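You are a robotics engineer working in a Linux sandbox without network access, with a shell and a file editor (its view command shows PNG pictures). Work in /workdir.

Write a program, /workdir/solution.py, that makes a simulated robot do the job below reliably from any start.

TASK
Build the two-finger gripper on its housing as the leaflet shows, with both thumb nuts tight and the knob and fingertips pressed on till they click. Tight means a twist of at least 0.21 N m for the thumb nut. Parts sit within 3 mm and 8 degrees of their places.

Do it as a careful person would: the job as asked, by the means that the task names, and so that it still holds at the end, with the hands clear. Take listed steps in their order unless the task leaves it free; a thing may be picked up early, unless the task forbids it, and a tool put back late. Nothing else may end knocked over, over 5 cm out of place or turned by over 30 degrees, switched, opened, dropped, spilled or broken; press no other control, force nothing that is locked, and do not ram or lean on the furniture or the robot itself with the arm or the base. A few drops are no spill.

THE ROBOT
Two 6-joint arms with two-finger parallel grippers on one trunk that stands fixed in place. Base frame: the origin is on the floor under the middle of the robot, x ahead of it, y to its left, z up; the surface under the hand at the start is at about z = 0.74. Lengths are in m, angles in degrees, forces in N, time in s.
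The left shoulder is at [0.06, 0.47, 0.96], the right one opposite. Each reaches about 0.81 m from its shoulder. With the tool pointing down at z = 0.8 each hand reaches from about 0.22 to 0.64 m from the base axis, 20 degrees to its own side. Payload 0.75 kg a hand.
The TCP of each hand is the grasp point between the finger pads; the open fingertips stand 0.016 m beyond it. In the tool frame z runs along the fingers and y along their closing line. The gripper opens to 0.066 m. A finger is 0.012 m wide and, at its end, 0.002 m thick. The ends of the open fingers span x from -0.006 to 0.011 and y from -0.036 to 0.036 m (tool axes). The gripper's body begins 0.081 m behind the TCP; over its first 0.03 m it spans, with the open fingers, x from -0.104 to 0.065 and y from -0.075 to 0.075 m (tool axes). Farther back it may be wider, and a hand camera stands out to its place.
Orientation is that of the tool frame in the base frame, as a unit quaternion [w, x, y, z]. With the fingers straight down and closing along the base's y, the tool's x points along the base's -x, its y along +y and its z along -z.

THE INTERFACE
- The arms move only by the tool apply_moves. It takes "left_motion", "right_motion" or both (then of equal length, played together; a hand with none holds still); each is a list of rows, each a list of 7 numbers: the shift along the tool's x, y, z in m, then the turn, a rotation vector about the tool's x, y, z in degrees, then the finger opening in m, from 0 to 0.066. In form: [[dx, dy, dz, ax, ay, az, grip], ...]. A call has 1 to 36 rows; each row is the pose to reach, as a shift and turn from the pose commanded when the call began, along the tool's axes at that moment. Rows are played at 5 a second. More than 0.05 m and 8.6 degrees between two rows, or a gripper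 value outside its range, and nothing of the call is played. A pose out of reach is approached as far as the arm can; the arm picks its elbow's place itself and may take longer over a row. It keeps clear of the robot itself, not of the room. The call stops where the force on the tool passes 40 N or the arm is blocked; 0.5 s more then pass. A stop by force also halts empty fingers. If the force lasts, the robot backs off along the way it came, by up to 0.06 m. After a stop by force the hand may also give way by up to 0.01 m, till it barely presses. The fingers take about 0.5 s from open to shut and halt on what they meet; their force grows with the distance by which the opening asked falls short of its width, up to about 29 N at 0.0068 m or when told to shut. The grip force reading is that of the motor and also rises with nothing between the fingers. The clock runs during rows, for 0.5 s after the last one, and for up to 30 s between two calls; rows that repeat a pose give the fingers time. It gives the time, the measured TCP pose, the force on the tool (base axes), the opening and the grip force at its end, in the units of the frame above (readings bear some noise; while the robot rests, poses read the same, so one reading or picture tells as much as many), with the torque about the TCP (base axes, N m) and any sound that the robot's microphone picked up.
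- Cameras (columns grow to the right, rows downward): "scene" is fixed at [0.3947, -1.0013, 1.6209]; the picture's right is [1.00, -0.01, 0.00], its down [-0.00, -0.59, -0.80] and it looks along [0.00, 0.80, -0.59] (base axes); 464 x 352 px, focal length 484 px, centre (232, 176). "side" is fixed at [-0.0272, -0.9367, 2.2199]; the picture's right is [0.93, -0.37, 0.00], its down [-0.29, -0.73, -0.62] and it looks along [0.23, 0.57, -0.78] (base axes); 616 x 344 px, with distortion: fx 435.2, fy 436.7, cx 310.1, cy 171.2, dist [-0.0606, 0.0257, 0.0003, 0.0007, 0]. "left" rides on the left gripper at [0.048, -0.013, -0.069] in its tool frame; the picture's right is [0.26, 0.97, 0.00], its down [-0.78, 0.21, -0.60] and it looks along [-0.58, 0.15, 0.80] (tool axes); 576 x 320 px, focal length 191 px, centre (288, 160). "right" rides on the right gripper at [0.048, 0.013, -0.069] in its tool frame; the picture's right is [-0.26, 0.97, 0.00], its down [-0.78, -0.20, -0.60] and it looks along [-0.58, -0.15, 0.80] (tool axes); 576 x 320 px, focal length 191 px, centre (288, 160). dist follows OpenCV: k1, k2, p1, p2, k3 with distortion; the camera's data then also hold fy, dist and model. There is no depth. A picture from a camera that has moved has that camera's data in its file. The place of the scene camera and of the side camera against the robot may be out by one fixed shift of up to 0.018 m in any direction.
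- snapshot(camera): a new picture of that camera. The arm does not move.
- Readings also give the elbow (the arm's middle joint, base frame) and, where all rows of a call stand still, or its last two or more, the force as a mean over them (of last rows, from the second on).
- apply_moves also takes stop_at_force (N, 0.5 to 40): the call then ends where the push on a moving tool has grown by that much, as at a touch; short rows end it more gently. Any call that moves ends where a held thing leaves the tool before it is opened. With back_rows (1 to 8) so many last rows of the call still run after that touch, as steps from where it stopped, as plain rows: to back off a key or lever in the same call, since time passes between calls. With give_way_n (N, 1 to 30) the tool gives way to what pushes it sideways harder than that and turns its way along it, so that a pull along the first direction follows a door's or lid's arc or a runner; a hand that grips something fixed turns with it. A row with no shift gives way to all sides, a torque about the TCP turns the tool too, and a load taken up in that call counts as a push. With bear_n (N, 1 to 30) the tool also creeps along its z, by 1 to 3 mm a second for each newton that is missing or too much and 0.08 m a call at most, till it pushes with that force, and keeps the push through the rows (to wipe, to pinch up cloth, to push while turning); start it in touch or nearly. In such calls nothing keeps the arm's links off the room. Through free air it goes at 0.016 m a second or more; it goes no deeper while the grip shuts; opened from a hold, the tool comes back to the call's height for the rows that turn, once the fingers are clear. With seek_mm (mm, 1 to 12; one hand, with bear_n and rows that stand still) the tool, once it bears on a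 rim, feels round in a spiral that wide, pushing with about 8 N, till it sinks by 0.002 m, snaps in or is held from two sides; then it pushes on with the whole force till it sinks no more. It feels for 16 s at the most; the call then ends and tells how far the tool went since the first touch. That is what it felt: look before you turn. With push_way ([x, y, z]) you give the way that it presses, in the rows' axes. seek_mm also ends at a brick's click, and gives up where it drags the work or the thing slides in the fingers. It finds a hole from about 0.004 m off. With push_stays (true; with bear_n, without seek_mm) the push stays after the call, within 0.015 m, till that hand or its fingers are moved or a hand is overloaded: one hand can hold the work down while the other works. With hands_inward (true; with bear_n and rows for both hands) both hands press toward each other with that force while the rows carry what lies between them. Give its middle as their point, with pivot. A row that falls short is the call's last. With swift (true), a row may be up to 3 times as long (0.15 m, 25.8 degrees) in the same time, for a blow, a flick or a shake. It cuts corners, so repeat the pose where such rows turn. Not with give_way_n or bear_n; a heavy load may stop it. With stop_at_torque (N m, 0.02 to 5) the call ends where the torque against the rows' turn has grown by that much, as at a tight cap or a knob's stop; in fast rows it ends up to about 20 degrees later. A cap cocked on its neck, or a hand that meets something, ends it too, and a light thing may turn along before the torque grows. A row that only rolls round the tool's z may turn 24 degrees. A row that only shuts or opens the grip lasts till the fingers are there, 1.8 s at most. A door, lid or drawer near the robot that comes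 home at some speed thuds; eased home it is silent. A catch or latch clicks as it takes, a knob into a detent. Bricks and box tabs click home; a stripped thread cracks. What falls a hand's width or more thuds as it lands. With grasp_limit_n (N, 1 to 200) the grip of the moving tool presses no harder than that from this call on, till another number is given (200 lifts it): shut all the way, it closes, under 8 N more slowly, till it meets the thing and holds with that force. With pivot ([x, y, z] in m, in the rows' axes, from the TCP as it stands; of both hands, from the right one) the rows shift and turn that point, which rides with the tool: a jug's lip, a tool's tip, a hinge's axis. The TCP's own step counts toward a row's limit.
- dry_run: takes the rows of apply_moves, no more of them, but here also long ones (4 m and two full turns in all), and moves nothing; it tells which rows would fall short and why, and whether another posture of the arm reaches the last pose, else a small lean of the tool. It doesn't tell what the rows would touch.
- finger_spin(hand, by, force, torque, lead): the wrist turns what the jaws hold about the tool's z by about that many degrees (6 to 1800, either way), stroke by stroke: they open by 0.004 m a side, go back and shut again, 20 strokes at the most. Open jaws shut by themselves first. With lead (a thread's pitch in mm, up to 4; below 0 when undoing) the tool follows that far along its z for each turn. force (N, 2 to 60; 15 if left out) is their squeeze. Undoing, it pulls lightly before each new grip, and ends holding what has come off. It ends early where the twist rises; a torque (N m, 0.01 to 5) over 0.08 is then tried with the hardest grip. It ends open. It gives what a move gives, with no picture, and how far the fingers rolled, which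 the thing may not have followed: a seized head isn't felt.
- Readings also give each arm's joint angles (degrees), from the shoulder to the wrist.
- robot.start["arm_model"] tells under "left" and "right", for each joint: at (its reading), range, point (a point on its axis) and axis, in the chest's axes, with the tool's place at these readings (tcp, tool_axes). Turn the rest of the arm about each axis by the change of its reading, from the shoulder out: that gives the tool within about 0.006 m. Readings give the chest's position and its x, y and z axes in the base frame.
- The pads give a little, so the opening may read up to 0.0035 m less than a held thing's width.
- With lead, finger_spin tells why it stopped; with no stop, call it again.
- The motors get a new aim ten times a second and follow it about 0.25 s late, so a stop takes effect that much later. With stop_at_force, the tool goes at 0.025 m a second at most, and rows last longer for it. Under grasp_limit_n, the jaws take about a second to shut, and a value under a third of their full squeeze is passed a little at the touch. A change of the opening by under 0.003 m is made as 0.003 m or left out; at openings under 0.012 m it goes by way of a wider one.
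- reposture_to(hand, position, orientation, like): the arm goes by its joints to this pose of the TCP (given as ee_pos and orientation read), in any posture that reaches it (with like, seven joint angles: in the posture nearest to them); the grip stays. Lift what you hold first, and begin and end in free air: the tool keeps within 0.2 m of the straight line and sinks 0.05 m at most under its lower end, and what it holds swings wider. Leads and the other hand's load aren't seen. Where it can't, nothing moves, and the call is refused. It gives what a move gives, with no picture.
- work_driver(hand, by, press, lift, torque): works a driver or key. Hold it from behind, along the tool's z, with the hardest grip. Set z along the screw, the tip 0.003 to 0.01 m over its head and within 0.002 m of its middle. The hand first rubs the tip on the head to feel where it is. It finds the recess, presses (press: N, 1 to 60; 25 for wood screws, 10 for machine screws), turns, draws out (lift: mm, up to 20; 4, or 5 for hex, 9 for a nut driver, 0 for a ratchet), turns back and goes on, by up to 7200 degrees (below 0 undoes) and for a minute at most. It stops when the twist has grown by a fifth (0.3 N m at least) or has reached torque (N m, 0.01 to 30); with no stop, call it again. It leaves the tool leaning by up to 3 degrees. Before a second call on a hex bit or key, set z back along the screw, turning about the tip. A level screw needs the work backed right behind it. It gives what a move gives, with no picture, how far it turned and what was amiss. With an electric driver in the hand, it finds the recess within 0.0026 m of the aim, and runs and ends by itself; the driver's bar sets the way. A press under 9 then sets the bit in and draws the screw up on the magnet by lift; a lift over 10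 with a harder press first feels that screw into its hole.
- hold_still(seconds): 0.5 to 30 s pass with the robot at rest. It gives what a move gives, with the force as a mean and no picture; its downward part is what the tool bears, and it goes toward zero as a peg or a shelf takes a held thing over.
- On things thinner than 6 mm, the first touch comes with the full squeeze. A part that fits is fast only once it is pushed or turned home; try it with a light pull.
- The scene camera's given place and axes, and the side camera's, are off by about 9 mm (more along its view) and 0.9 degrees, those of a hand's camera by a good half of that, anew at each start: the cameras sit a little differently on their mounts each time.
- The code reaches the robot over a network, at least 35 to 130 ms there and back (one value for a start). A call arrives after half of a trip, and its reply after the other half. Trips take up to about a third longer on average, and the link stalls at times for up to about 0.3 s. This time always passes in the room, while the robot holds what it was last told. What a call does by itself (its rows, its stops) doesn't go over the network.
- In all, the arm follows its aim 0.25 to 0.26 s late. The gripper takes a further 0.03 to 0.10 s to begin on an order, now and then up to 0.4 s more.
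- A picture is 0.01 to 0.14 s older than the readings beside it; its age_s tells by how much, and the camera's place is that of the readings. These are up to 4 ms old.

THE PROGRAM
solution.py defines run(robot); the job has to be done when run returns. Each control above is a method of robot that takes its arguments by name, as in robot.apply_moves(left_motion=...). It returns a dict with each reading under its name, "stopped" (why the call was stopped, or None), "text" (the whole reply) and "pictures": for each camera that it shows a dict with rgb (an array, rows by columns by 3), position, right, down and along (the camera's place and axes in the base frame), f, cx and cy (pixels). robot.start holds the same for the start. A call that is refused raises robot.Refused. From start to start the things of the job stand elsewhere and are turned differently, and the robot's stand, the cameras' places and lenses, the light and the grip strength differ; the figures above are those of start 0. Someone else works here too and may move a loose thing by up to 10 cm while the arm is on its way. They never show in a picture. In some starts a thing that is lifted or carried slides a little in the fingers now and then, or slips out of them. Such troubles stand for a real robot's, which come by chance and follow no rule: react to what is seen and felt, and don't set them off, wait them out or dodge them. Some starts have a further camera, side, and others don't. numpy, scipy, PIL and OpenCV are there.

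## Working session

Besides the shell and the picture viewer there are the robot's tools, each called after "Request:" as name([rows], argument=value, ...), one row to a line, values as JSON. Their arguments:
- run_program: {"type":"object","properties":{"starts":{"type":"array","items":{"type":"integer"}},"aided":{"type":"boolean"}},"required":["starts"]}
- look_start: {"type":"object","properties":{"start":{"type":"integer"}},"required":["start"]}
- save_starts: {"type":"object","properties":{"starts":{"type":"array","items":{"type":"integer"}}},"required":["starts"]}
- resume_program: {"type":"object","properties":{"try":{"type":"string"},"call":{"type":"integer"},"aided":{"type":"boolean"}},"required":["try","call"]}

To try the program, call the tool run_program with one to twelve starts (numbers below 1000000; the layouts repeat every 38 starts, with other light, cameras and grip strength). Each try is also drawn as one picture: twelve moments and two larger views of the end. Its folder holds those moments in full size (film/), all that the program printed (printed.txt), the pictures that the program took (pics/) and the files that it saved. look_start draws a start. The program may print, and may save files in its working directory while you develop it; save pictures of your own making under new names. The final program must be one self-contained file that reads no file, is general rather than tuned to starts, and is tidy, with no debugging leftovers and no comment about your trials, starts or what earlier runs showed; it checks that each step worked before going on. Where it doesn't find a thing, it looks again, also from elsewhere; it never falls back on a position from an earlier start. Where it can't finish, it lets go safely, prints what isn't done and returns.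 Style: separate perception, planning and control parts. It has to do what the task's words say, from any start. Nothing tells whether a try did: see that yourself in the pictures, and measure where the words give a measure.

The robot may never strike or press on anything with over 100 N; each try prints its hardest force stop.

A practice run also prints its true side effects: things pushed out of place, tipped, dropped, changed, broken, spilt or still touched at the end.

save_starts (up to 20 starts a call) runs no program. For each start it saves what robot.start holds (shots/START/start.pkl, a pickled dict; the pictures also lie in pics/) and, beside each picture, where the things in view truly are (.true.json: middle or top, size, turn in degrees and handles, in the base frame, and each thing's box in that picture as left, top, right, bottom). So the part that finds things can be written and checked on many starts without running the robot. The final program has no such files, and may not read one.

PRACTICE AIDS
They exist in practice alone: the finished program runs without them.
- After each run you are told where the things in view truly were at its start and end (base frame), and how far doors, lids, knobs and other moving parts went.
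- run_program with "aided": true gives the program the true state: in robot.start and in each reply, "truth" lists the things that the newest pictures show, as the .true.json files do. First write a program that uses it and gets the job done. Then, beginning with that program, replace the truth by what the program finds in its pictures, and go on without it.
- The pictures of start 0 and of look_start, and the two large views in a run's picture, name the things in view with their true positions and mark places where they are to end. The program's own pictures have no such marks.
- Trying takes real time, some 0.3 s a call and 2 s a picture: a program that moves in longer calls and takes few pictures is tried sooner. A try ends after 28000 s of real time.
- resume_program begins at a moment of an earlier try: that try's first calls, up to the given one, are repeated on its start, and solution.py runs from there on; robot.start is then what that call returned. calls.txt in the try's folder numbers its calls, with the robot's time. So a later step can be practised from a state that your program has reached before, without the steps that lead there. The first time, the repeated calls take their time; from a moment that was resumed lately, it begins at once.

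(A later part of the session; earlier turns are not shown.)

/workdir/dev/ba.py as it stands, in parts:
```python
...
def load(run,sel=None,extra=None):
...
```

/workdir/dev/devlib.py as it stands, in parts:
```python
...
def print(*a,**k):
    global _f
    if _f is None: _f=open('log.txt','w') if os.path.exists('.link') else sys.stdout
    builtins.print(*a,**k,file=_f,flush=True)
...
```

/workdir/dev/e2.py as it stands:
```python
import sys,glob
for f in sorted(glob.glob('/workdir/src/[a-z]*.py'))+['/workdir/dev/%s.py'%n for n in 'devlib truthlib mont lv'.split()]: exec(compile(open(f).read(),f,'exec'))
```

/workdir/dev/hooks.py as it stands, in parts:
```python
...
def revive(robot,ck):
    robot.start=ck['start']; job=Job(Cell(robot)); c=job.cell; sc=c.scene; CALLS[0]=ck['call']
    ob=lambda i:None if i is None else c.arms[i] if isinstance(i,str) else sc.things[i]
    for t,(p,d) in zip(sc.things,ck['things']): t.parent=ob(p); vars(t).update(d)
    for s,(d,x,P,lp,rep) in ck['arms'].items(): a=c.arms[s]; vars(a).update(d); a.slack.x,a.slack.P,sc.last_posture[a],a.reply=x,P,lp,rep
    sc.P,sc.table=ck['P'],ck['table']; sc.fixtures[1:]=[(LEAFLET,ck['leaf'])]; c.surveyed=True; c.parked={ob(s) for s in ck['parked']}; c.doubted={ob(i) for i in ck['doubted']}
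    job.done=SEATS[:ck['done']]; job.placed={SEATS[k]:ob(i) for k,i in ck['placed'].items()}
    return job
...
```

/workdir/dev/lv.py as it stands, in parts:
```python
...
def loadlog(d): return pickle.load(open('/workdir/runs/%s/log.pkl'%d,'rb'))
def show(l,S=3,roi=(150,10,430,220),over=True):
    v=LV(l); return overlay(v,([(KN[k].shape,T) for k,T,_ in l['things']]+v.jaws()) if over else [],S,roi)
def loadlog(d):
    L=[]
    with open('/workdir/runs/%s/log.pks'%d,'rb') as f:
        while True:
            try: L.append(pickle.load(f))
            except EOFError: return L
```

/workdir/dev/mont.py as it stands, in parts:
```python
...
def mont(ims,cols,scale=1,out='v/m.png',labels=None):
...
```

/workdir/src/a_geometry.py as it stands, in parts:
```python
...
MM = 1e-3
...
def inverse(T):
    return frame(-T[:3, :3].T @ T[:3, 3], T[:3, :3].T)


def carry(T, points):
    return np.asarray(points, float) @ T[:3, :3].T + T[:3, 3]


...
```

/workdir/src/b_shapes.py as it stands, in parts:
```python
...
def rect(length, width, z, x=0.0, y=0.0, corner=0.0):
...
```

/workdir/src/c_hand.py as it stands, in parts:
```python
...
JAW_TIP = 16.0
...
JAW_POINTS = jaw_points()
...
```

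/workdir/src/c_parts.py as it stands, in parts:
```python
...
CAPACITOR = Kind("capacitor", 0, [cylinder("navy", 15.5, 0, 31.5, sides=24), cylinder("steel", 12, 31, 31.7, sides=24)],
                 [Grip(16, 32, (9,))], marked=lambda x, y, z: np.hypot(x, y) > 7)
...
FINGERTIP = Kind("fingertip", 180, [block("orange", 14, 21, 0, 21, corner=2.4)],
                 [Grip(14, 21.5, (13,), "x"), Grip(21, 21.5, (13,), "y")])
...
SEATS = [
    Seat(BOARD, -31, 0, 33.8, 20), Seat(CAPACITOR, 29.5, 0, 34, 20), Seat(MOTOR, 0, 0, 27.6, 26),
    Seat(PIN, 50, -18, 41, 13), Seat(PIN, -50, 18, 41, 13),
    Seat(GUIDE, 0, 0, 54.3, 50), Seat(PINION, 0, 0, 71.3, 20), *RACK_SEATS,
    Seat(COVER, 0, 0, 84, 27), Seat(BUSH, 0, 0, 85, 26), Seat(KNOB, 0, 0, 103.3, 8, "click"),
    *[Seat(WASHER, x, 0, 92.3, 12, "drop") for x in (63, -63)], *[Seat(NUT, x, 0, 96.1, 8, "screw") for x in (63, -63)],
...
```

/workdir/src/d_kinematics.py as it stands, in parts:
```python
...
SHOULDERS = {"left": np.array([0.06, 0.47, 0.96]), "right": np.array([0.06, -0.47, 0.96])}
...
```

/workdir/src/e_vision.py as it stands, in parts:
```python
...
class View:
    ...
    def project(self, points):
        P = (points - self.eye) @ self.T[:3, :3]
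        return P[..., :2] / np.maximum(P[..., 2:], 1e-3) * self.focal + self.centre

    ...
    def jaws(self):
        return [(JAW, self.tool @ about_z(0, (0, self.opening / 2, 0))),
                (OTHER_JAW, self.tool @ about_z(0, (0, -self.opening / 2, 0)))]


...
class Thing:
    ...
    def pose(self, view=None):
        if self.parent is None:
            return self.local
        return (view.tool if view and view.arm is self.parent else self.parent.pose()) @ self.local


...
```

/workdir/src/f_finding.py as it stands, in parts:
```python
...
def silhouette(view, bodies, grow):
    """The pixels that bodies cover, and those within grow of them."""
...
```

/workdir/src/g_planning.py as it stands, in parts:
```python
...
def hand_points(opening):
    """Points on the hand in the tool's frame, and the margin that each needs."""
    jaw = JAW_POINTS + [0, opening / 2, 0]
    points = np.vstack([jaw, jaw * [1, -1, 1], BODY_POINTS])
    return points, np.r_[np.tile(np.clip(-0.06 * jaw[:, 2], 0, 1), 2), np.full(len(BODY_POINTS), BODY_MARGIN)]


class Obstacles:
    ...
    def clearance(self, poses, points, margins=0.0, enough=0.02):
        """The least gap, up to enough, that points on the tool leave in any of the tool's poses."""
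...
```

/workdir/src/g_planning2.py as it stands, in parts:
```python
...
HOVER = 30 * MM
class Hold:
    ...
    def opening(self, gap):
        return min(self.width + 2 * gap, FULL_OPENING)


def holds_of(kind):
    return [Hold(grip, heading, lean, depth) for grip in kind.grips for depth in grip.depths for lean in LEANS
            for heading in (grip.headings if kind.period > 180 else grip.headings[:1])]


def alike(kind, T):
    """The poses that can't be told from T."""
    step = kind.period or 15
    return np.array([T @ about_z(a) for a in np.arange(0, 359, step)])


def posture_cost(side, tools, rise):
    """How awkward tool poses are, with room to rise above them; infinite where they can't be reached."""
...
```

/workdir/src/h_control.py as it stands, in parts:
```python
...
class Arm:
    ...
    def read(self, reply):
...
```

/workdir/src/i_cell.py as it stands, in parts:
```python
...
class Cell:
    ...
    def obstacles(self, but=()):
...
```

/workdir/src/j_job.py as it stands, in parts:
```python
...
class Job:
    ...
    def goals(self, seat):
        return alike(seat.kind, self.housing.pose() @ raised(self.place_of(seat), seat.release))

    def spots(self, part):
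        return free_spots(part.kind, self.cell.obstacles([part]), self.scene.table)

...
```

View /workdir/v/m.png

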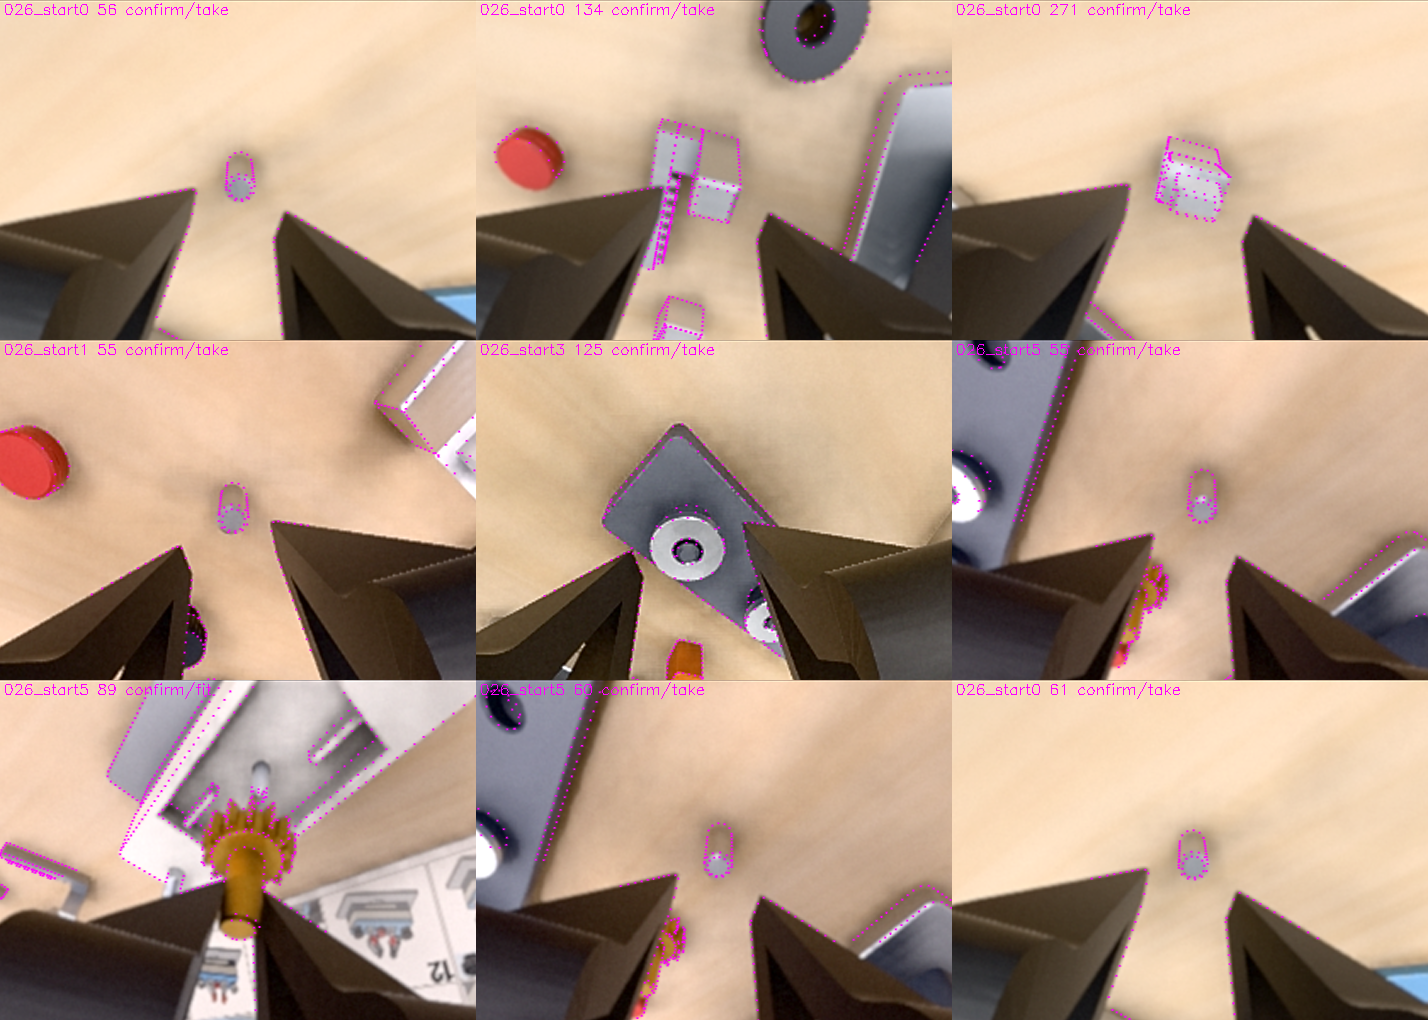

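```bash
cd /workdir; cat > /tmp/t.py <<'E'
exec(open('/workdir/dev/e2.py').read())
ims=[];lab=[]
for r,i in [('026_start3',125),('026_start5',109),('026_start5',105),('026_start0',56),('026_start3',3),('026_start4',40)]:
    l=loadlog(r)[i]; v=LV(l); im=show(l,1.25,None,True)
    m=cv2.resize(silhouette(v,v.jaws(),0).astype(np.uint8),im.shape[1::-1],interpolation=cv2.INTER_NEAREST)
    cv2.drawContours(im,cv2.findContours(m,cv2.RETR_LIST,cv2.CHAIN_APPROX_NONE)[0],-1,(0,255,0),1)
    ims.append(im); lab.append('%s %d %s g%.0f'%(r,i,l['side'],l['g']*1e3))
mont(ims,2,labels=lab)
E
python3 /tmp/t.py
```

```text
(no output)
```

View /workdir/v/m.png

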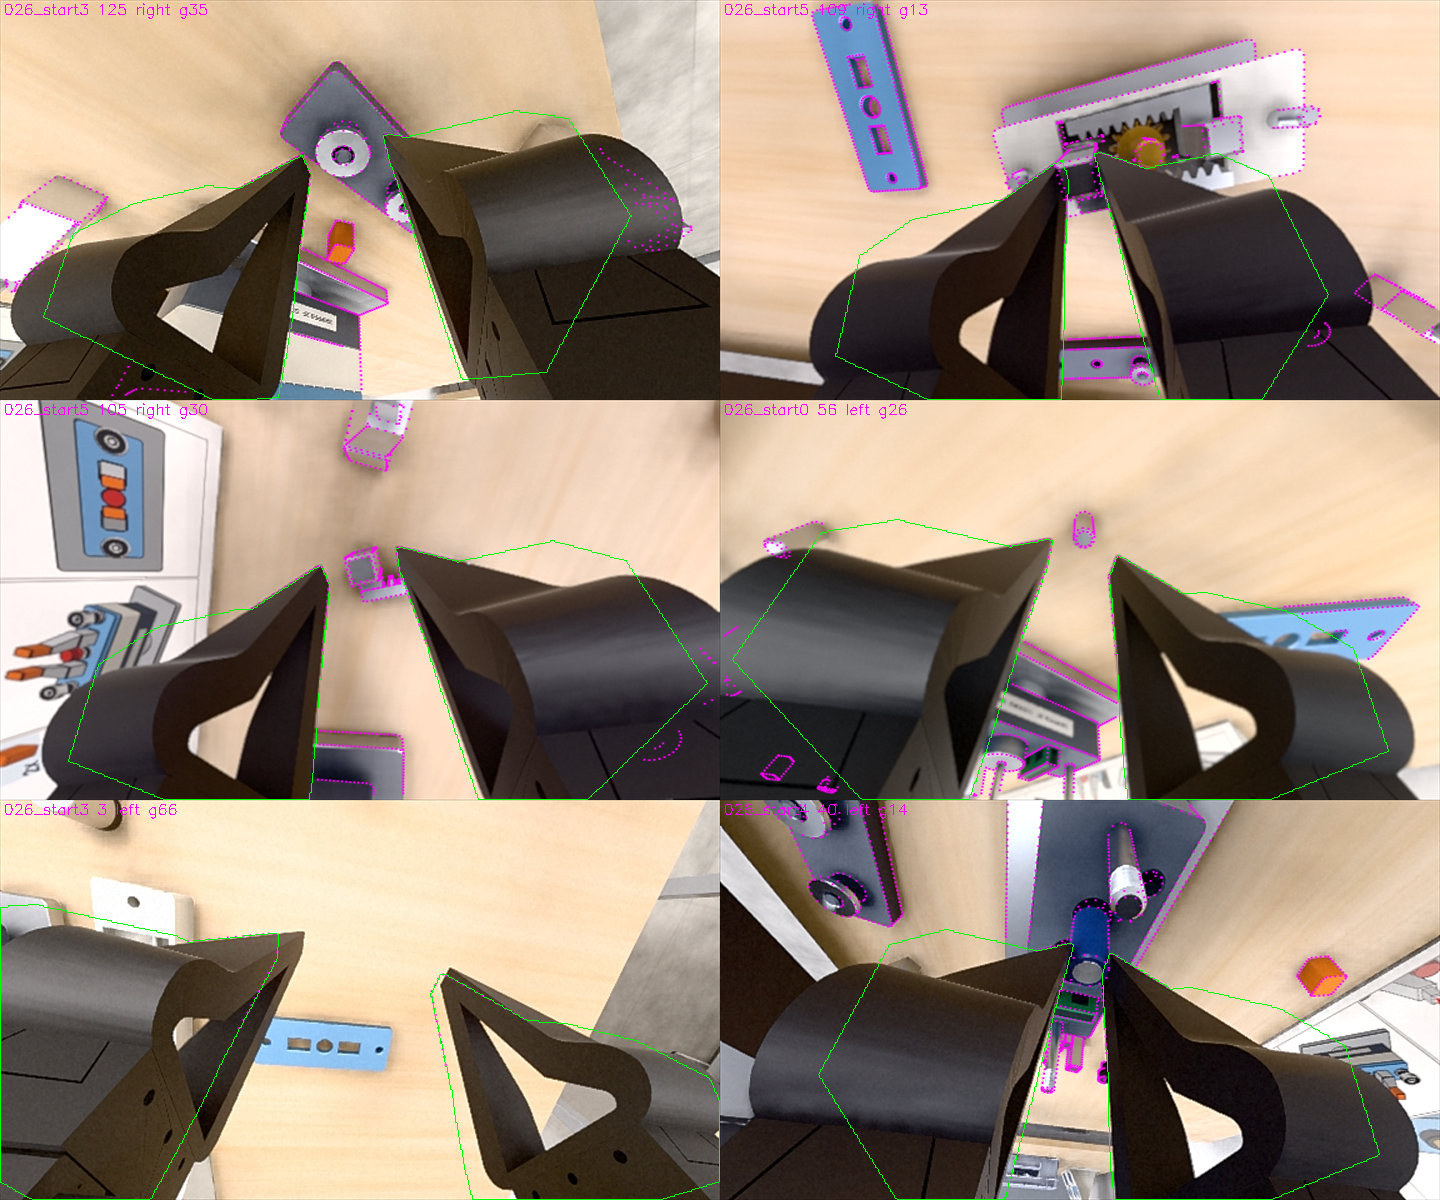

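```bash
cd /workdir; sed -n 1,154p src/b_shapes.py
```

```text
# ======================================================================================
# Solid models (sizes in mm)
# ======================================================================================

def disc(diameter, z, x=0.0, y=0.0, sides=32):
    a = np.arange(sides) * 2 * np.pi / sides
    r = diameter / 2 * (1 + (np.pi / sides) ** 2 / 3)
    return np.c_[x + r * np.cos(a), y + r * np.sin(a), np.full(sides, float(z))]


def rect(length, width, z, x=0.0, y=0.0, corner=0.0):
    points = []
    for k, (sx, sy) in enumerate(((1, 1), (-1, 1), (-1, -1), (1, -1))):
        for a in np.radians(90 * k + (np.linspace(0, 90, 5) if corner else np.zeros(1))):
            points.append([x + sx * (length / 2 - corner) + corner * np.cos(a),
                           y + sy * (width / 2 - corner) + corner * np.sin(a), z])
    return np.array(points)


class Solid:
    """A convex body lofted through rings of points from the bottom up, with its colour and its holes."""

    def __init__(self, colour, *rings, holes=()):
        self.colour = colour
        self.rings = np.array(rings, float) * MM
        self.holes = holes
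        a, b = self.rings[:-1], self.rings[1:]
        self.sides = unit(cross(np.roll(b, -1, 1) - a, b - np.roll(a, -1, 1)))
        self.caps = [sign * unit(cross(r, np.roll(r, -1, 0)).sum(0))
                     for sign, r in ((-1, self.rings[0]), (1, self.rings[-1]))]
        self.corners = self.rings.reshape(-1, 3)
        self.middle = (self.corners.min(0) + self.corners.max(0)) / 2
        self.radius = np.linalg.norm(self.corners - self.middle, axis=1).max()
        self.normals = np.vstack([self.sides.reshape(-1, 3)] + self.caps)
        self.offsets = (self.corners @ self.normals.T).max(0)

    def moved(self, T):
        return Solid(self.colour, *carry(T, self.rings) / MM, holes=[hole.moved(T) for hole in self.holes])

    def edges(self, hollow=False):
        """Both ends of each edge and the outward normals of the faces that meet in it."""
        rings, count = self.rings, self.rings.shape[1]
        sides = -self.sides if hollow else self.sides
        faces = np.concatenate([np.tile(self.caps[0], (1, count, 1)), sides, np.tile(self.caps[1], (1, count, 1))])
        level = rings, np.roll(rings, -1, 1), faces[:-1], faces[1:]
        rising = rings[:-1], rings[1:], sides, np.roll(sides, 1, 1)
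        return [np.vstack([a.reshape(-1, 3), b.reshape(-1, 3)]) for a, b in zip(level, rising)]

    def span(self, origin, ways, grow=0.0):
        """Where the rays origin + t * ways enter and leave the body, and the face that they enter by."""
        rate = ways @ self.normals.T
        rate[np.abs(rate) < 1e-12] = 1e-12
        t = (self.offsets + grow - self.normals @ origin) / rate
        entries = np.where(rate < 0, t, -np.inf)
        return entries.max(1), np.where(rate > 0, t, np.inf).min(1), entries.argmax(1)


class Shape:
    """Several solids as one rigid thing, with sample points along all its edges."""

    def __init__(self, *solids, spacing=1.5, marked=None):
        """marked picks, from the samples' places in mm, those that pictures are to be searched for."""
        self.solids = solids
        groups = [(s.edges(), k) for k, s in enumerate(solids)]
        groups += [(h.edges(hollow=True), k) for k, s in enumerate(solids) for h in s.holes]
        a, b, n1, n2 = (np.vstack([g[i] for g, _ in groups]) for i in range(4))
        owner = np.concatenate([np.full(len(g[0]), k) for g, k in groups])
        length = np.linalg.norm(b - a, axis=1)
        counts = np.maximum(np.round(length / (spacing * MM)), 1).astype(int)
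        edge = np.repeat(np.arange(len(a)), counts)
        along = np.concatenate([(np.arange(n) + 0.5) / n for n in counts])
        self.steps = ((b - a) / counts[:, None])[edge]
        self.points = a[edge] + (b - a)[edge] * along[:, None]
        self.n1, self.n2, self.owner = n1[edge], n2[edge], owner[edge]
        self.crease = (self.n1 * self.n2).sum(1) < np.cos(np.radians(28))
        self.marked = marked(*(self.points / MM).T) if marked else np.ones(len(self.points), bool)
        self.corners = np.vstack([s.corners for s in solids])
        self.low, self.high = self.corners.min(0), self.corners.max(0)
        self.middle = (self.low + self.high) / 2
        self.radius = np.linalg.norm(self.corners - self.middle, axis=1).max()

    def outline(self, eye):
        """Which samples lie on a silhouette or on a crease that faces the eye, and which on a silhouette."""
        rays = self.points - eye
        front1, front2 = (rays * self.n1).sum(1) < 0, (rays * self.n2).sum(1) < 0
        return (front1 ^ front2) | (self.crease & (front1 | front2)), front1 ^ front2

    def surface(self, eye, count):
        """About count points of the surface, evenly spread as the eye sees it, their colours and the solid angle of each."""
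        ahead = unit(self.middle - eye)
        across = unit(cross(ahead, np.eye(3)[np.abs(ahead).argmin()]))
        axes = np.array([across, cross(ahead, across)])
        flat = (self.corners - eye) @ axes.T / np.maximum((self.corners - eye) @ ahead, 0.01)[:, None]
        pitch = np.sqrt(np.ptp(flat, axis=0).prod() / count / 2)
        grid = np.meshgrid(*[np.arange(a + pitch / 2, b, pitch) for a, b in zip(flat.min(0), flat.max(0))])
        ways = ahead + np.stack(grid, -1).reshape(-1, 2) @ axes
        depth, owner = np.full(len(ways), np.inf), np.full(len(ways), -1)
        for k, solid in enumerate(self.solids):
            enter, leave, _ = solid.span(eye, ways)
            hit = (enter < leave) & (enter < depth)
            depth[hit], owner[hit] = enter[hit], k
            for hole in solid.holes:
                first, last, _ = hole.span(eye, ways, 0.15 * MM)
                owner[hit & (first <= enter) & (last >= enter)] = -1
        return (eye + ways * np.minimum(depth, 9)[:, None])[owner >= 0], [self.solids[k].colour for k in owner[owner >= 0]], pitch ** 2

    def hides(self, eye, points, grow=-0.15 * MM):
        """Which points this shape hides from the eye (both in the shape's frame)."""
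        hidden = np.zeros(len(points), bool)
        ways = points - eye
        far = np.linalg.norm(ways, axis=1)
        ways = ways / far[:, None]
        for solid in self.solids:
            offset = solid.middle - eye
            depth, reach = ways @ offset, solid.radius + abs(grow)
            near = np.flatnonzero(~hidden & (offset @ offset - depth ** 2 < reach ** 2) & (depth - reach < far))
            if not len(near):
                continue
            enter, leave, _ = solid.span(eye, ways[near], grow)
            leave = np.minimum(leave, far[near])
            hit = (enter < leave) & (leave > 0)
            near, enter, leave = near[hit], enter[hit], leave[hit]
            solid_there = np.ones(len(near), bool)
            for hole in solid.holes if len(near) else ():
                first, last, _ = hole.span(eye, ways[near], 0.15 * MM)
                solid_there &= ~((first <= enter) & (last >= leave))
            hidden[near[solid_there]] = True
        return hidden


def cylinder(colour, diameter, z0, z1, x=0.0, y=0.0, top=0.0, foot=0.0, holes=(), sides=32):
    """An upright cylinder whose top and foot may be chamfered."""
    profile = [(diameter - 2 * foot, z0)] * bool(foot) + [(diameter, z0 + foot), (diameter, z1 - top)]
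    profile += [(diameter - 2 * top, z1)] * bool(top)
    return Solid(colour, *[disc(d, z, x, y, sides) for d, z in profile], holes=holes)


def block(colour, length, width, z0, z1, x=0.0, y=0.0, top=0.0, corner=0.0, holes=()):
    """An upright box whose corners may be rounded and whose top may be chamfered."""
    profile = [(0, z0), (0, z1 - top)] + [(top, z1)] * bool(top)
    return Solid(colour, *[rect(length - 2 * c, width - 2 * c, z, x, y, max(corner - c, 0.1) if corner else 0)
                           for c, z in profile], holes=holes)


def bore(diameter, z0, z1, x=0.0, y=0.0, lead=0.0):
    return cylinder(None, diameter, z0, z1, x, y, sides=24) if not lead else Solid(
        None, *[disc(d, z, x, y, 24) for d, z in ((diameter, z0), (diameter, z1 - lead), (diameter + 2 * lead, z1))])


def slot(length, width, z0, z1, x=0.0, y=0.0, lead=0.0):
    return Solid(None, *[rect(length + 2 * c, width + 2 * c, z, x, y)
                         for c, z in [(0, z0), (0, z1 - lead)] + [(lead, z1)] * bool(lead)])
```

```bash
cd /workdir; cat > dev/jawfit.py <<'E'
exec(open('/workdir/dev/e2.py').read())
from scipy.optimize import minimize
D=[]; rng=np.random.default_rng(0)
for s in range(6):
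    L=[l for l in loadlog('026_start%d'%s)[34:] if 'take' in l['tag'] or 'inspect' in l['tag'] or 'views_of' in l['tag']]
    for k in rng.choice(len(L),10,replace=False):
        v=LV(L[k]); g=v.rgb.max(2).astype(float); D.append((inverse(v.T)@v.tool,v.opening,v.focal,(g<0.55*np.percentile(g,85))))
def solids(p):
    zw,xc,zc,r,y0,y1,xb,zb,y2,y3,xa,xw,yw=p
    t=(JAW_TIP-zw)/46
    wedge=np.vstack([rect(9.7,2,JAW_TIP,3.75,1),rect(xw+1.1+16.5*t,yw-4.6*t,zw,(xw-1.1-16.5*t)/2,(yw+4.6*t)/2)])
    a=np.arange(12)*np.pi/6
    roll=np.array([(xc+r*np.cos(u),y,zc+r*np.sin(u)) for u in a for y in(y0,y1)])
    base=np.array([(x,y,z) for x in(xa,xb) for y in(y2,y3) for z in(zb,-80)])
    return wedge,roll,base
def mask(p,M,g,f):
    m=np.zeros((320,576),np.uint8)
    for S in solids(p):
        for way in(1,-1):
            P=carry(M,(S*[1,way,1])*MM+[0,way*g/2,0]); P=P[P[:,2]>1e-3]
            if len(P)>2: cv2.fillConvexPoly(m,cv2.convexHull(np.clip((P[:,:2]/P[:,2:]*f+[287.5,159.5])*16,-3e5,3e5).round().astype(np.int32)),1,8,4)
    return m>0
def cost(p):
    c=0
    for M,g,f,d in D:
        m=mask(p,M,g,f); c+=1.0*np.count_nonzero(d&~m)+0.6*np.count_nonzero(m&~d)
    return c/len(D)
p=np.array([-30,14,-44,11,7,35,20,-52,8,45,-22,18,22.]); c=cost(p); print(c)
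for step in (3,3,1.5,1.5,.7,.7,.3):
    for it in range(500):
        d=np.zeros(13); k=rng.choice(13,rng.integers(1,4),replace=False); d[k]=rng.normal(size=len(k))*step
        e=cost(p+d)
        while e<c: p,c=p+d,e; e=cost(p+d)
    print(c,p)
ims=[]
for M,g,f,d in D[::7]:
    m=mask(p,M,g,f); ims.append(np.dstack([m*255,d*255,d*255]).astype(np.uint8))
mont(ims,3,0.8)
E
time python3 dev/jawfit.py
```

```text
22457.12
17040.54 [-30.62  12.58 -46.17  12.54  23.79  33.47  17.86 -30.53   6.    27.88 -22.65  18.    22.26]
17015.39666666667 [-30.86  12.58 -46.17  12.54  23.34  32.9   17.86 -31.33   6.    27.88 -22.96  18.12  22.26]
16982.8 [-31.24  12.66 -46.29  12.54  23.41  32.9   17.86 -31.33   6.    28.19 -22.96  18.04  22.44]
16961.403333333332 [-31.24  12.7  -46.29  12.54  23.41  32.9   17.86 -31.99   6.    28.19 -22.96  17.63  23.82]
16944.336666666666 [-31.29  12.78 -46.44  12.54  23.24  32.36  17.86 -32.09   6.    28.19 -22.96  17.63  23.72]
16913.610000000004 [-32.14  12.9  -46.58  12.54  23.4   32.13  17.86 -32.61   6.04  28.19 -22.97  17.8   24.07]
16894.35333333334 [-32.37  13.13 -46.69  12.54  23.39  31.57  17.86 -32.64   6.04  28.19 -22.97  17.86  24.18]
real	0m56.416s
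user	0m56.500s
sys	0m0.080s
```

View /workdir/v/m.png

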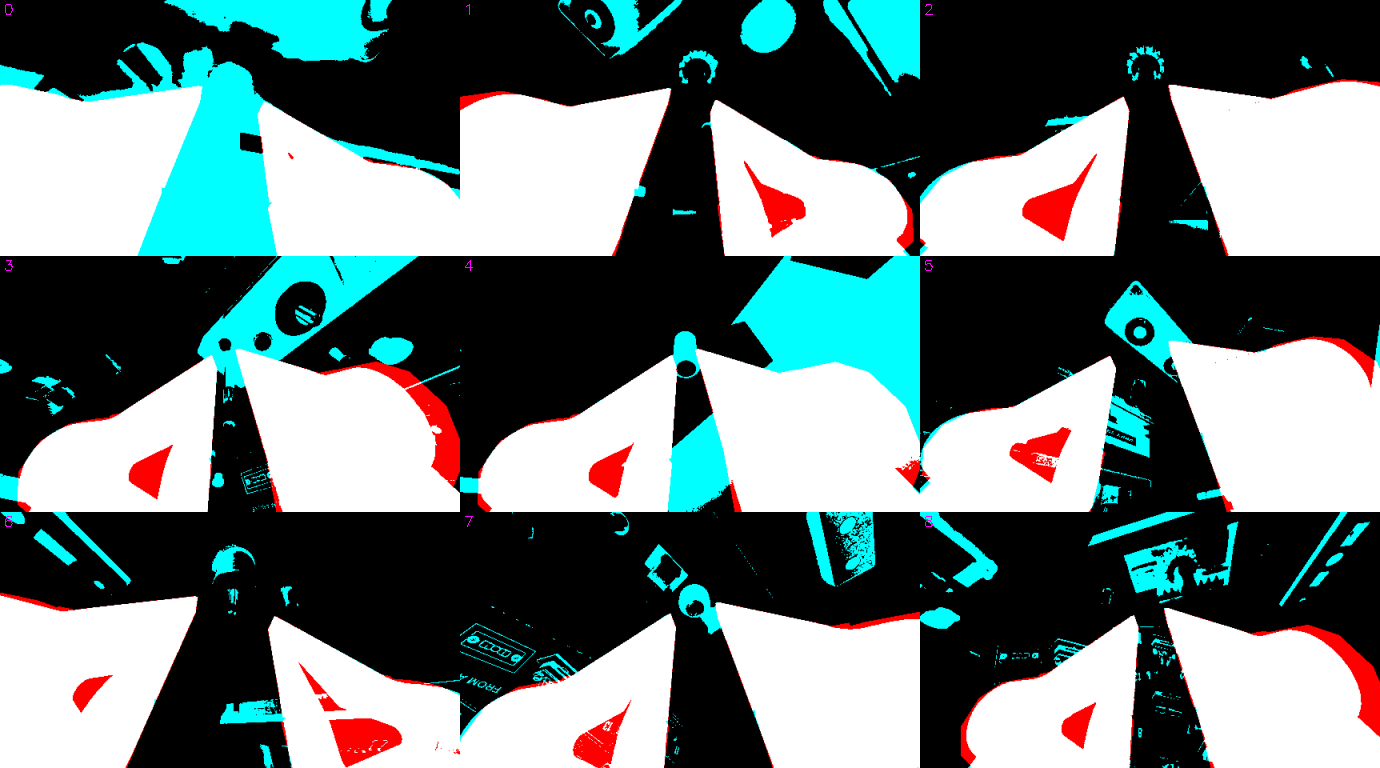

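```bash
cd /workdir; cat > dev/sum.py <<'E'
import sys,re,glob
for d in sorted(glob.glob('runs/%s_start*'%sys.argv[1]),key=lambda d:int(d.split('start')[1])):
    T=open(d+'/log.txt').read(); print('==',d[5:],re.findall(r'END.*',T))
    for blk in re.split(r'\nCHECKPOINT ',T)[1:]:
        ev=[]
        for l in blk.split('\n'):
            w=l.split()
            if l.startswith(('INSTALL','MOVE')): ev.append(re.sub(r' w .*','',l).replace('INSTALL ','').replace(' lean ','').replace('left','L').replace('right','R'))
            elif l.startswith('  SLID'): x=[float(v) for v in re.findall(r'-?\d+\.?\d*',l)]; ev.append('SLID(%.2f>%.2f %.1f,%.1f,%.0f)'%(x[0],x[1],x[2],x[4],x[6]))
            elif l.startswith('  SEEK'): ev.append('seek')
            elif l.startswith('  DOWN'): x=[float(v) for v in re.findall(r'-?\d+\.?\d*',l)]; ev.append('D%.1f'%x[2])
            elif l.startswith('SETBACK'): ev.append('!'+l[8:].replace('the ','')[:28])
            elif l.startswith('  tighten'): ev.append('T'+w[1])
            elif 'left the tool' in l: ev.append('LEFT')
            elif 'thud' in l: ev.append('THUD')
            elif l.startswith('  SEATED'):
                q=max(float(v) for v in l.split(']')[1].split())
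                if q<0.45: ev.append('q%.2f'%q)
        ev=[e for k,e in enumerate(ev) if k==0 or e!=ev[k-1]]
        odd=any(e.startswith(tuple(sys.argv[2].split(','))) for e in ev) if len(sys.argv)>2 else any(e.startswith(('SLID','!','LEFT','THUD','MOVE','seek','q')) for e in ev)
        if odd: print(' ',blk.split()[0],' '.join(ev)[:330])
E
python3 dev/sum.py 026
```

```text
== 026_start0 ['END 17 real 3014 s, cpu 412 s']
  0 driver board L0 SLID(0.45>0.55 -2.4,2.1,7) seek SLID(0.51>0.58 1.1,1.7,1) D-6.2
  1 capacitor L0 SLID(0.51>0.56 -2.9,3.5,4) seek SLID(0.47>0.53 -0.5,0.7,1) D-4.6
  3 dowel pin L0 !dowel pin is not where it wa dowel pin L0 !dowel pin is not where it wa dowel pin L0 !dowel pin is not where it wa dowel pin L0 !dowel pin is not where it wa dowel pin L0 D-0.4
  6 MOVE pinion R0 pinion L8 D-0.7
  7 MOVE rack R0 rack L8 D-0.2
  8 MOVE rack R8 rack L8 !rack is not where it was rack L8 D-0.4
  10 MOVE guide bush R0 guide bush L8 SLID(0.53>0.61 -0.3,0.4,-3) D-0.3
  12 washer L0 D2.9 q0.39 q0.40
  13 washer L8 SLID(0.55>0.61 -0.3,-0.6,1) D4.3
  16 finger L-8 !fingers did not close on fin finger L-8 D-0.1 q0.34 q0.39
  17 finger L-22 D2.7 D2.6 D2.5 !finger did not go in finger L0 !finger is not where it was finger L0 !finger is not where it was finger L0 !finger is not where it was finger L0 !finger is not where it was finger L0 !finger is not where it was finger L0 !finger is not where it was finger L0 !finger is not where it was finger L0 !fing
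== 026_start1 ['END 8 real 900 s, cpu 130 s']
  1 capacitor L29 SLID(0.72>0.79 -1.9,1.4,3) seek SLID(0.49>0.64 -1.6,1.1,3) D-2.0 seek D-0.5 D2.3 seek D-1.0 SLID(0.51>0.67 0.8,-1.4,5) SLID(0.54>0.59 -0.3,-0.1,1) D0.2
  3 dowel pin R0 !dowel pin is not where it wa dowel pin R0 D-0.9
  4 dowel pin L15 D-0.1 q-0.06 q0.43
  8 !rack can't be reached
== 026_start2 ['END 9 real 836 s, cpu 114 s']
  1 MOVE capacitor L0 SLID(0.68>0.74 -1.0,1.0,1) capacitor R8 SLID(0.51>0.60 0.2,1.1,2) D-1.2
  4 MOVE dowel pin R-29 dowel pin L22 seek D-1.3
  9 !cover can't be reached
== 026_start3 ['END 12 real 1260 s, cpu 141 s']
  1 capacitor L15 !capacitor is not where it wa capacitor L15 SLID(0.41>0.72 0.8,1.0,0) D-1.2
  8 MOVE rack R-15 rack L22 D-0.5
  12 washer R8 !something beside washer is n washer R8 !something beside washer is n washer R8 !something beside washer is n washer R8 !something beside washer is n washer R8 !something beside washer is n washer R8 !something beside washer is n washer R8 !something beside washer is n washer R8 !something beside washer is n washer R8 
== 026_start4 ['END 20 real 2123 s, cpu 169 s']
  1 capacitor L15 SLID(0.53>0.61 -0.1,1.3,2) D-1.3
  3 dowel pin L8 seek D-0.8 q0.39
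  18 fingertip R8 SLID(0.64>0.73 -1.5,1.9,5) D-1.7
  19 fingertip R22 SLID(0.66>0.72 -0.8,0.5,4) SLID(0.63>0.78 -0.7,-0.1,5) D-0.1
== 026_start5 ['END 9 real 1441 s, cpu 133 s']
  1 capacitor L15 SLID(0.51>0.58 -1.6,4.0,5) seek SLID(0.48>0.57 -0.9,0.6,3) D-3.8
  3 dowel pin L8 !dowel pin is not where it wa dowel pin L8 !dowel pin is not where it wa dowel pin L8 SLID(0.55>0.60 -0.2,-0.3,-2) D0.5
  6 pinion L22 !housing is not where it was D0.3 q0.43
  7 rack R15 SLID(0.63>0.72 0.4,-0.1,2) D1.2
  8 rack R-22 SLID(0.47>0.57 -0.3,1.0,3) seek D-0.6 seek D-1.9 SLID(0.28>0.45 4.9,0.2,-7) D-0.6 seek D-5.4 D-2.9 D-2.2 q0.33 q0.30 q0.16
  9 cover L22 seek SLID(0.21>0.40 -3.2,-1.7,7) SLID(0.40>0.63 1.9,1.1,5) D16.6 seek SLID(0.17>0.59 -0.2,-1.5,9) D15.6 seek SLID(0.19>0.41 1.9,-4.7,5) SLID(0.41>0.50 1.4,-0.3,2) D18.8 SLID(0.21>0.47 0.7,-1.3,3) seek SLID(0.29>0.46 1.2,-1.9,2) D28.1 seek SLID(0.17>0.54 13.8,-6.3,12) D22.1 seek SLID(0.04>0.58 5.7,2.8,4) D11.8 !cover di
```

```bash
cd /workdir; cat > dev/e4.py <<'E'
exec(open('/workdir/dev/e2.py').read())
exec(open('/workdir/dev/hooks.py').read())
TK['fingertip']=FINGERTIP
class FakeRobot: pass
def job_at(run,done):
    return revive(FakeRobot(),[c for c in pickle.load(open('/workdir/runs/%s/check.pkl'%run,'rb')) if c['done']==done][0])
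def plan_map(bodies,extra=(),S=1100):
    im=np.full((int(.7*S),int(1.3*S),3),235,np.uint8); px=lambda p:np.c_[(0.65-p[:,1])*S,(0.8-p[:,0])*S].round().astype(np.int32)
    for sh,T in bodies:
        for so in sh.solids: cv2.polylines(im,[cv2.convexHull(px(carry(T,so.corners)))],True,(0,0,0),1)
    for side in SHOULDERS: cv2.circle(im,tuple(px(SHOULDERS[side][None])[0].tolist()),int(.592*S),(0,150,0),1)
    for p in extra:
        for u in px(np.array(p).reshape(-1,3)): cv2.circle(im,tuple(u.tolist()),1,(255,0,0),-1)
    return im
E
cat > /tmp/t.py <<'E'
exec(open('/workdir/dev/e4.py').read())
ims=[]
for run,done in (('026_start1',8),('026_start2',9),('026_start5',9)):
    job=job_at(run,done); c=job.cell; seat=SEATS[done]; kind=seat.kind
    part=[t for t in c.scene.things if t.kind is kind and t not in job.placed.values()][0]
    ob=c.obstacles([part]); sp=job.spots(part); print(run,'spots',len(sp[0]),c.scene.table)
    for name,poses,gap,rise in (('take',alike(kind,part.pose()),6*MM,HOVER),('put',job.goals(seat),2.5*MM,seat.entry+16*MM)):
        for side in SHOULDERS:
            o=[]
            for h in holds_of(kind):
                pc=posture_cost(side,poses@h.local,rise)
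                if np.isfinite(pc.min()):
                    T=poses[pc.argmin()]@h.local; P,M=hand_points(h.opening(gap)); nj=2*len(JAW_POINTS)
                    o.append('%d:%.0f(%.0f,%.0f)'%(h.lean,pc.min(),ob.clearance(T,P[:nj],M[:nj])*1e3,ob.clearance(T,P[nj:],M[nj:])*1e3))
            print(' ',name,side,' '.join(o)[:400])
    ims.append(plan_map(c.obstacles().bodies,[sp[0]],700))
mont(ims,2,0.8)
E
python3 /tmp/t.py
```

```text
026_start1 spots 324 (np.float64(0.2170000000000001), 0.8, np.float64(-0.696), np.float64(0.6880000000000013))
  take left 
  take right -29:4(17,-20) 36:3(17,-10) -36:3(17,-22) -29:4(18,-20) 36:2(18,-5) -36:2(18,-20)
  put left 22:2(4,20) -22:2(4,20) 29:1(4,20) -29:1(4,20) 36:1(4,20) -36:1(4,20) 22:2(5,20) -22:2(5,20) 29:1(5,20) -29:1(6,20) 36:1(6,20) -36:1(6,20) -15:4(10,20) 22:1(10,20) -22:2(10,20) 29:0(10,20) -29:1(10,20) 36:1(10,20) -36:1(10,20) -15:4(15,20) 22:1(15,20) -22:2(15,20) 29:0(15,20) -29:1(15,20) 36:1(15,20) -36:1(15,20)
  put right 15:2(4,20) -15:2(4,20) 22:1(4,20) -22:1(4,20) 29:0(4,20) -29:1(4,20) 36:1(4,20) -36:1(4,20) 15:2(5,20) -15:2(5,20) 22:1(5,20) -22:1(5,20) 29:0(5,20) -29:1(6,20) 36:1(6,20) -36:1(6,20) 8:4(10,20) -8:3(10,20) 15:1(10,20) -15:1(9,20) 22:0(10,20) -22:1(8,20) 29:0(9,20) -29:1(6,20) 36:1(7,13) -36:1(6,18) -8:3(13,20) 15:1(14,20) -15:1(12,20) 22:0(12,20) -22:1(10,20) 29:0(11,20) -29:1(9,20) 36:1(9,18) -3
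026_start2 spots 247 (np.float64(0.2170000000000001), 0.8, np.float64(-0.744), np.float64(0.6360000000000012))
  take left 
  take right 
  put left 29:4(2,20) -29:4(2,20) 36:1(2,18) -36:2(2,19)
  put right 0:4(2,20) 8:1(2,20) -8:1(2,20) 15:0(2,20) -15:1(2,20) 22:0(2,20) -22:1(2,20) 29:0(2,20) -29:1(2,20) 36:1(2,18) -36:1(2,19)
026_start5 spots 186 (np.float64(0.2010000000000001), 0.8, np.float64(-0.692), np.float64(0.6960000000000013))
  take left 0:0(2,20) 8:0(2,20) -8:0(2,20) 15:0(2,20) -15:1(2,20) 22:1(2,20) -22:1(2,20) 29:1(2,20) -29:2(2,20) 36:2(2,20) -36:2(2,11)
  take right 
  put left 15:3(3,20) -15:3(3,20) 22:1(3,20) -22:1(3,20) 29:0(3,20) -29:1(3,20) 36:0(3,18) -36:1(3,19)
  put right 29:3(3,20) -29:3(3,20) 36:2(3,18) -36:2(3,19)
```

View /workdir/v/m.png

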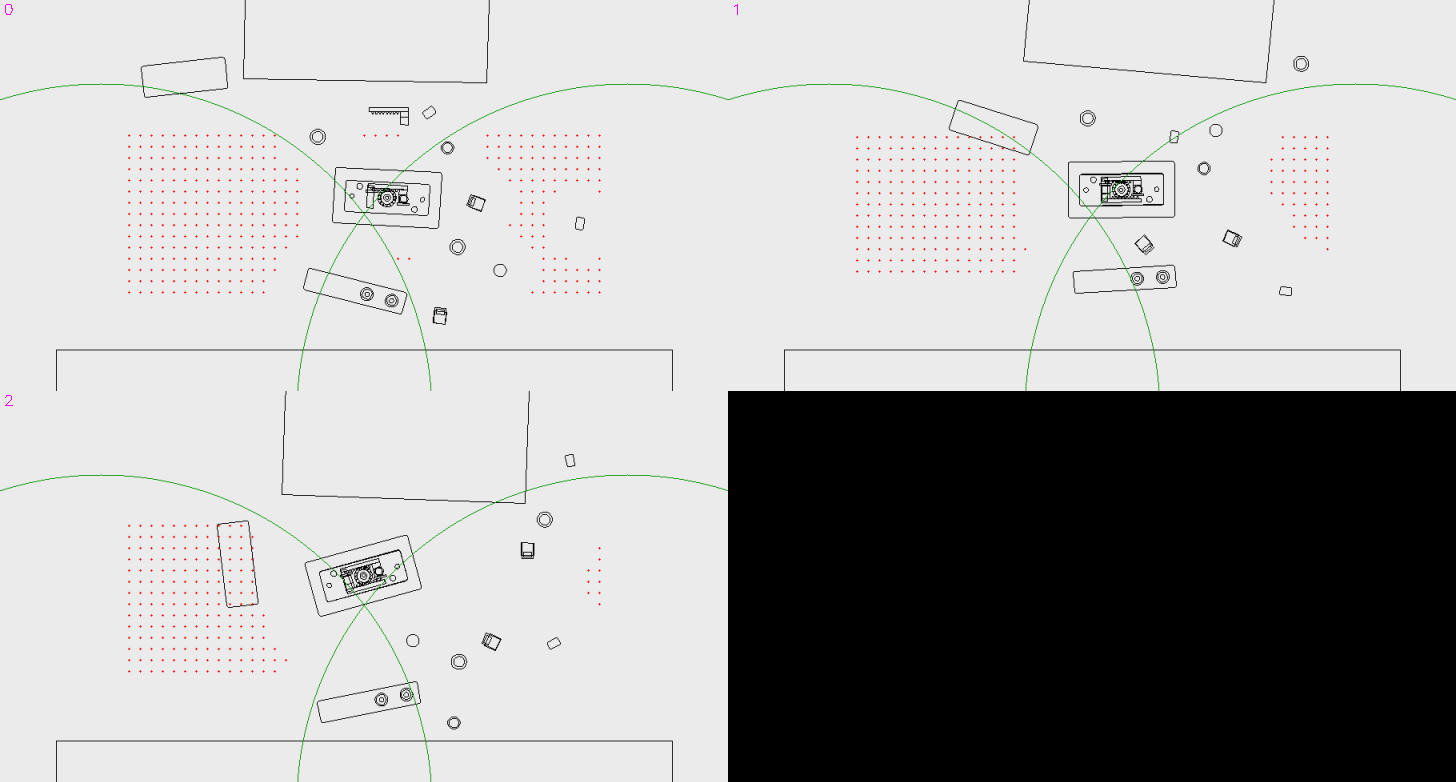

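```bash
cd /workdir; cat > /tmp/t.py <<'E'
exec(open('/workdir/dev/e2.py').read())
ims=[];lab=[]
for s in range(6):
    L=loadlog('026_start%d'%s)
    for i,l in enumerate(L):
        if any(k=='capacitor' and h for k,T,h in l['things']):
            for j in (i-1,i):
                v=LV(L[j]); T=[T for k,T,h in L[j]['things'] if k=='capacitor'][0]; u=v.project(carry(T,CAPACITOR.shape.middle)).round().astype(int)
                ims.append(show(L[j],4.2,(u[0]-28,u[1]-45,u[0]+28,u[1]+55),True)); lab.append('%d %d %s'%(s,j,L[j]['tag']))
            break
mont(ims,6,labels=lab)
E
python3 /tmp/t.py
```

```text
(no output)
```

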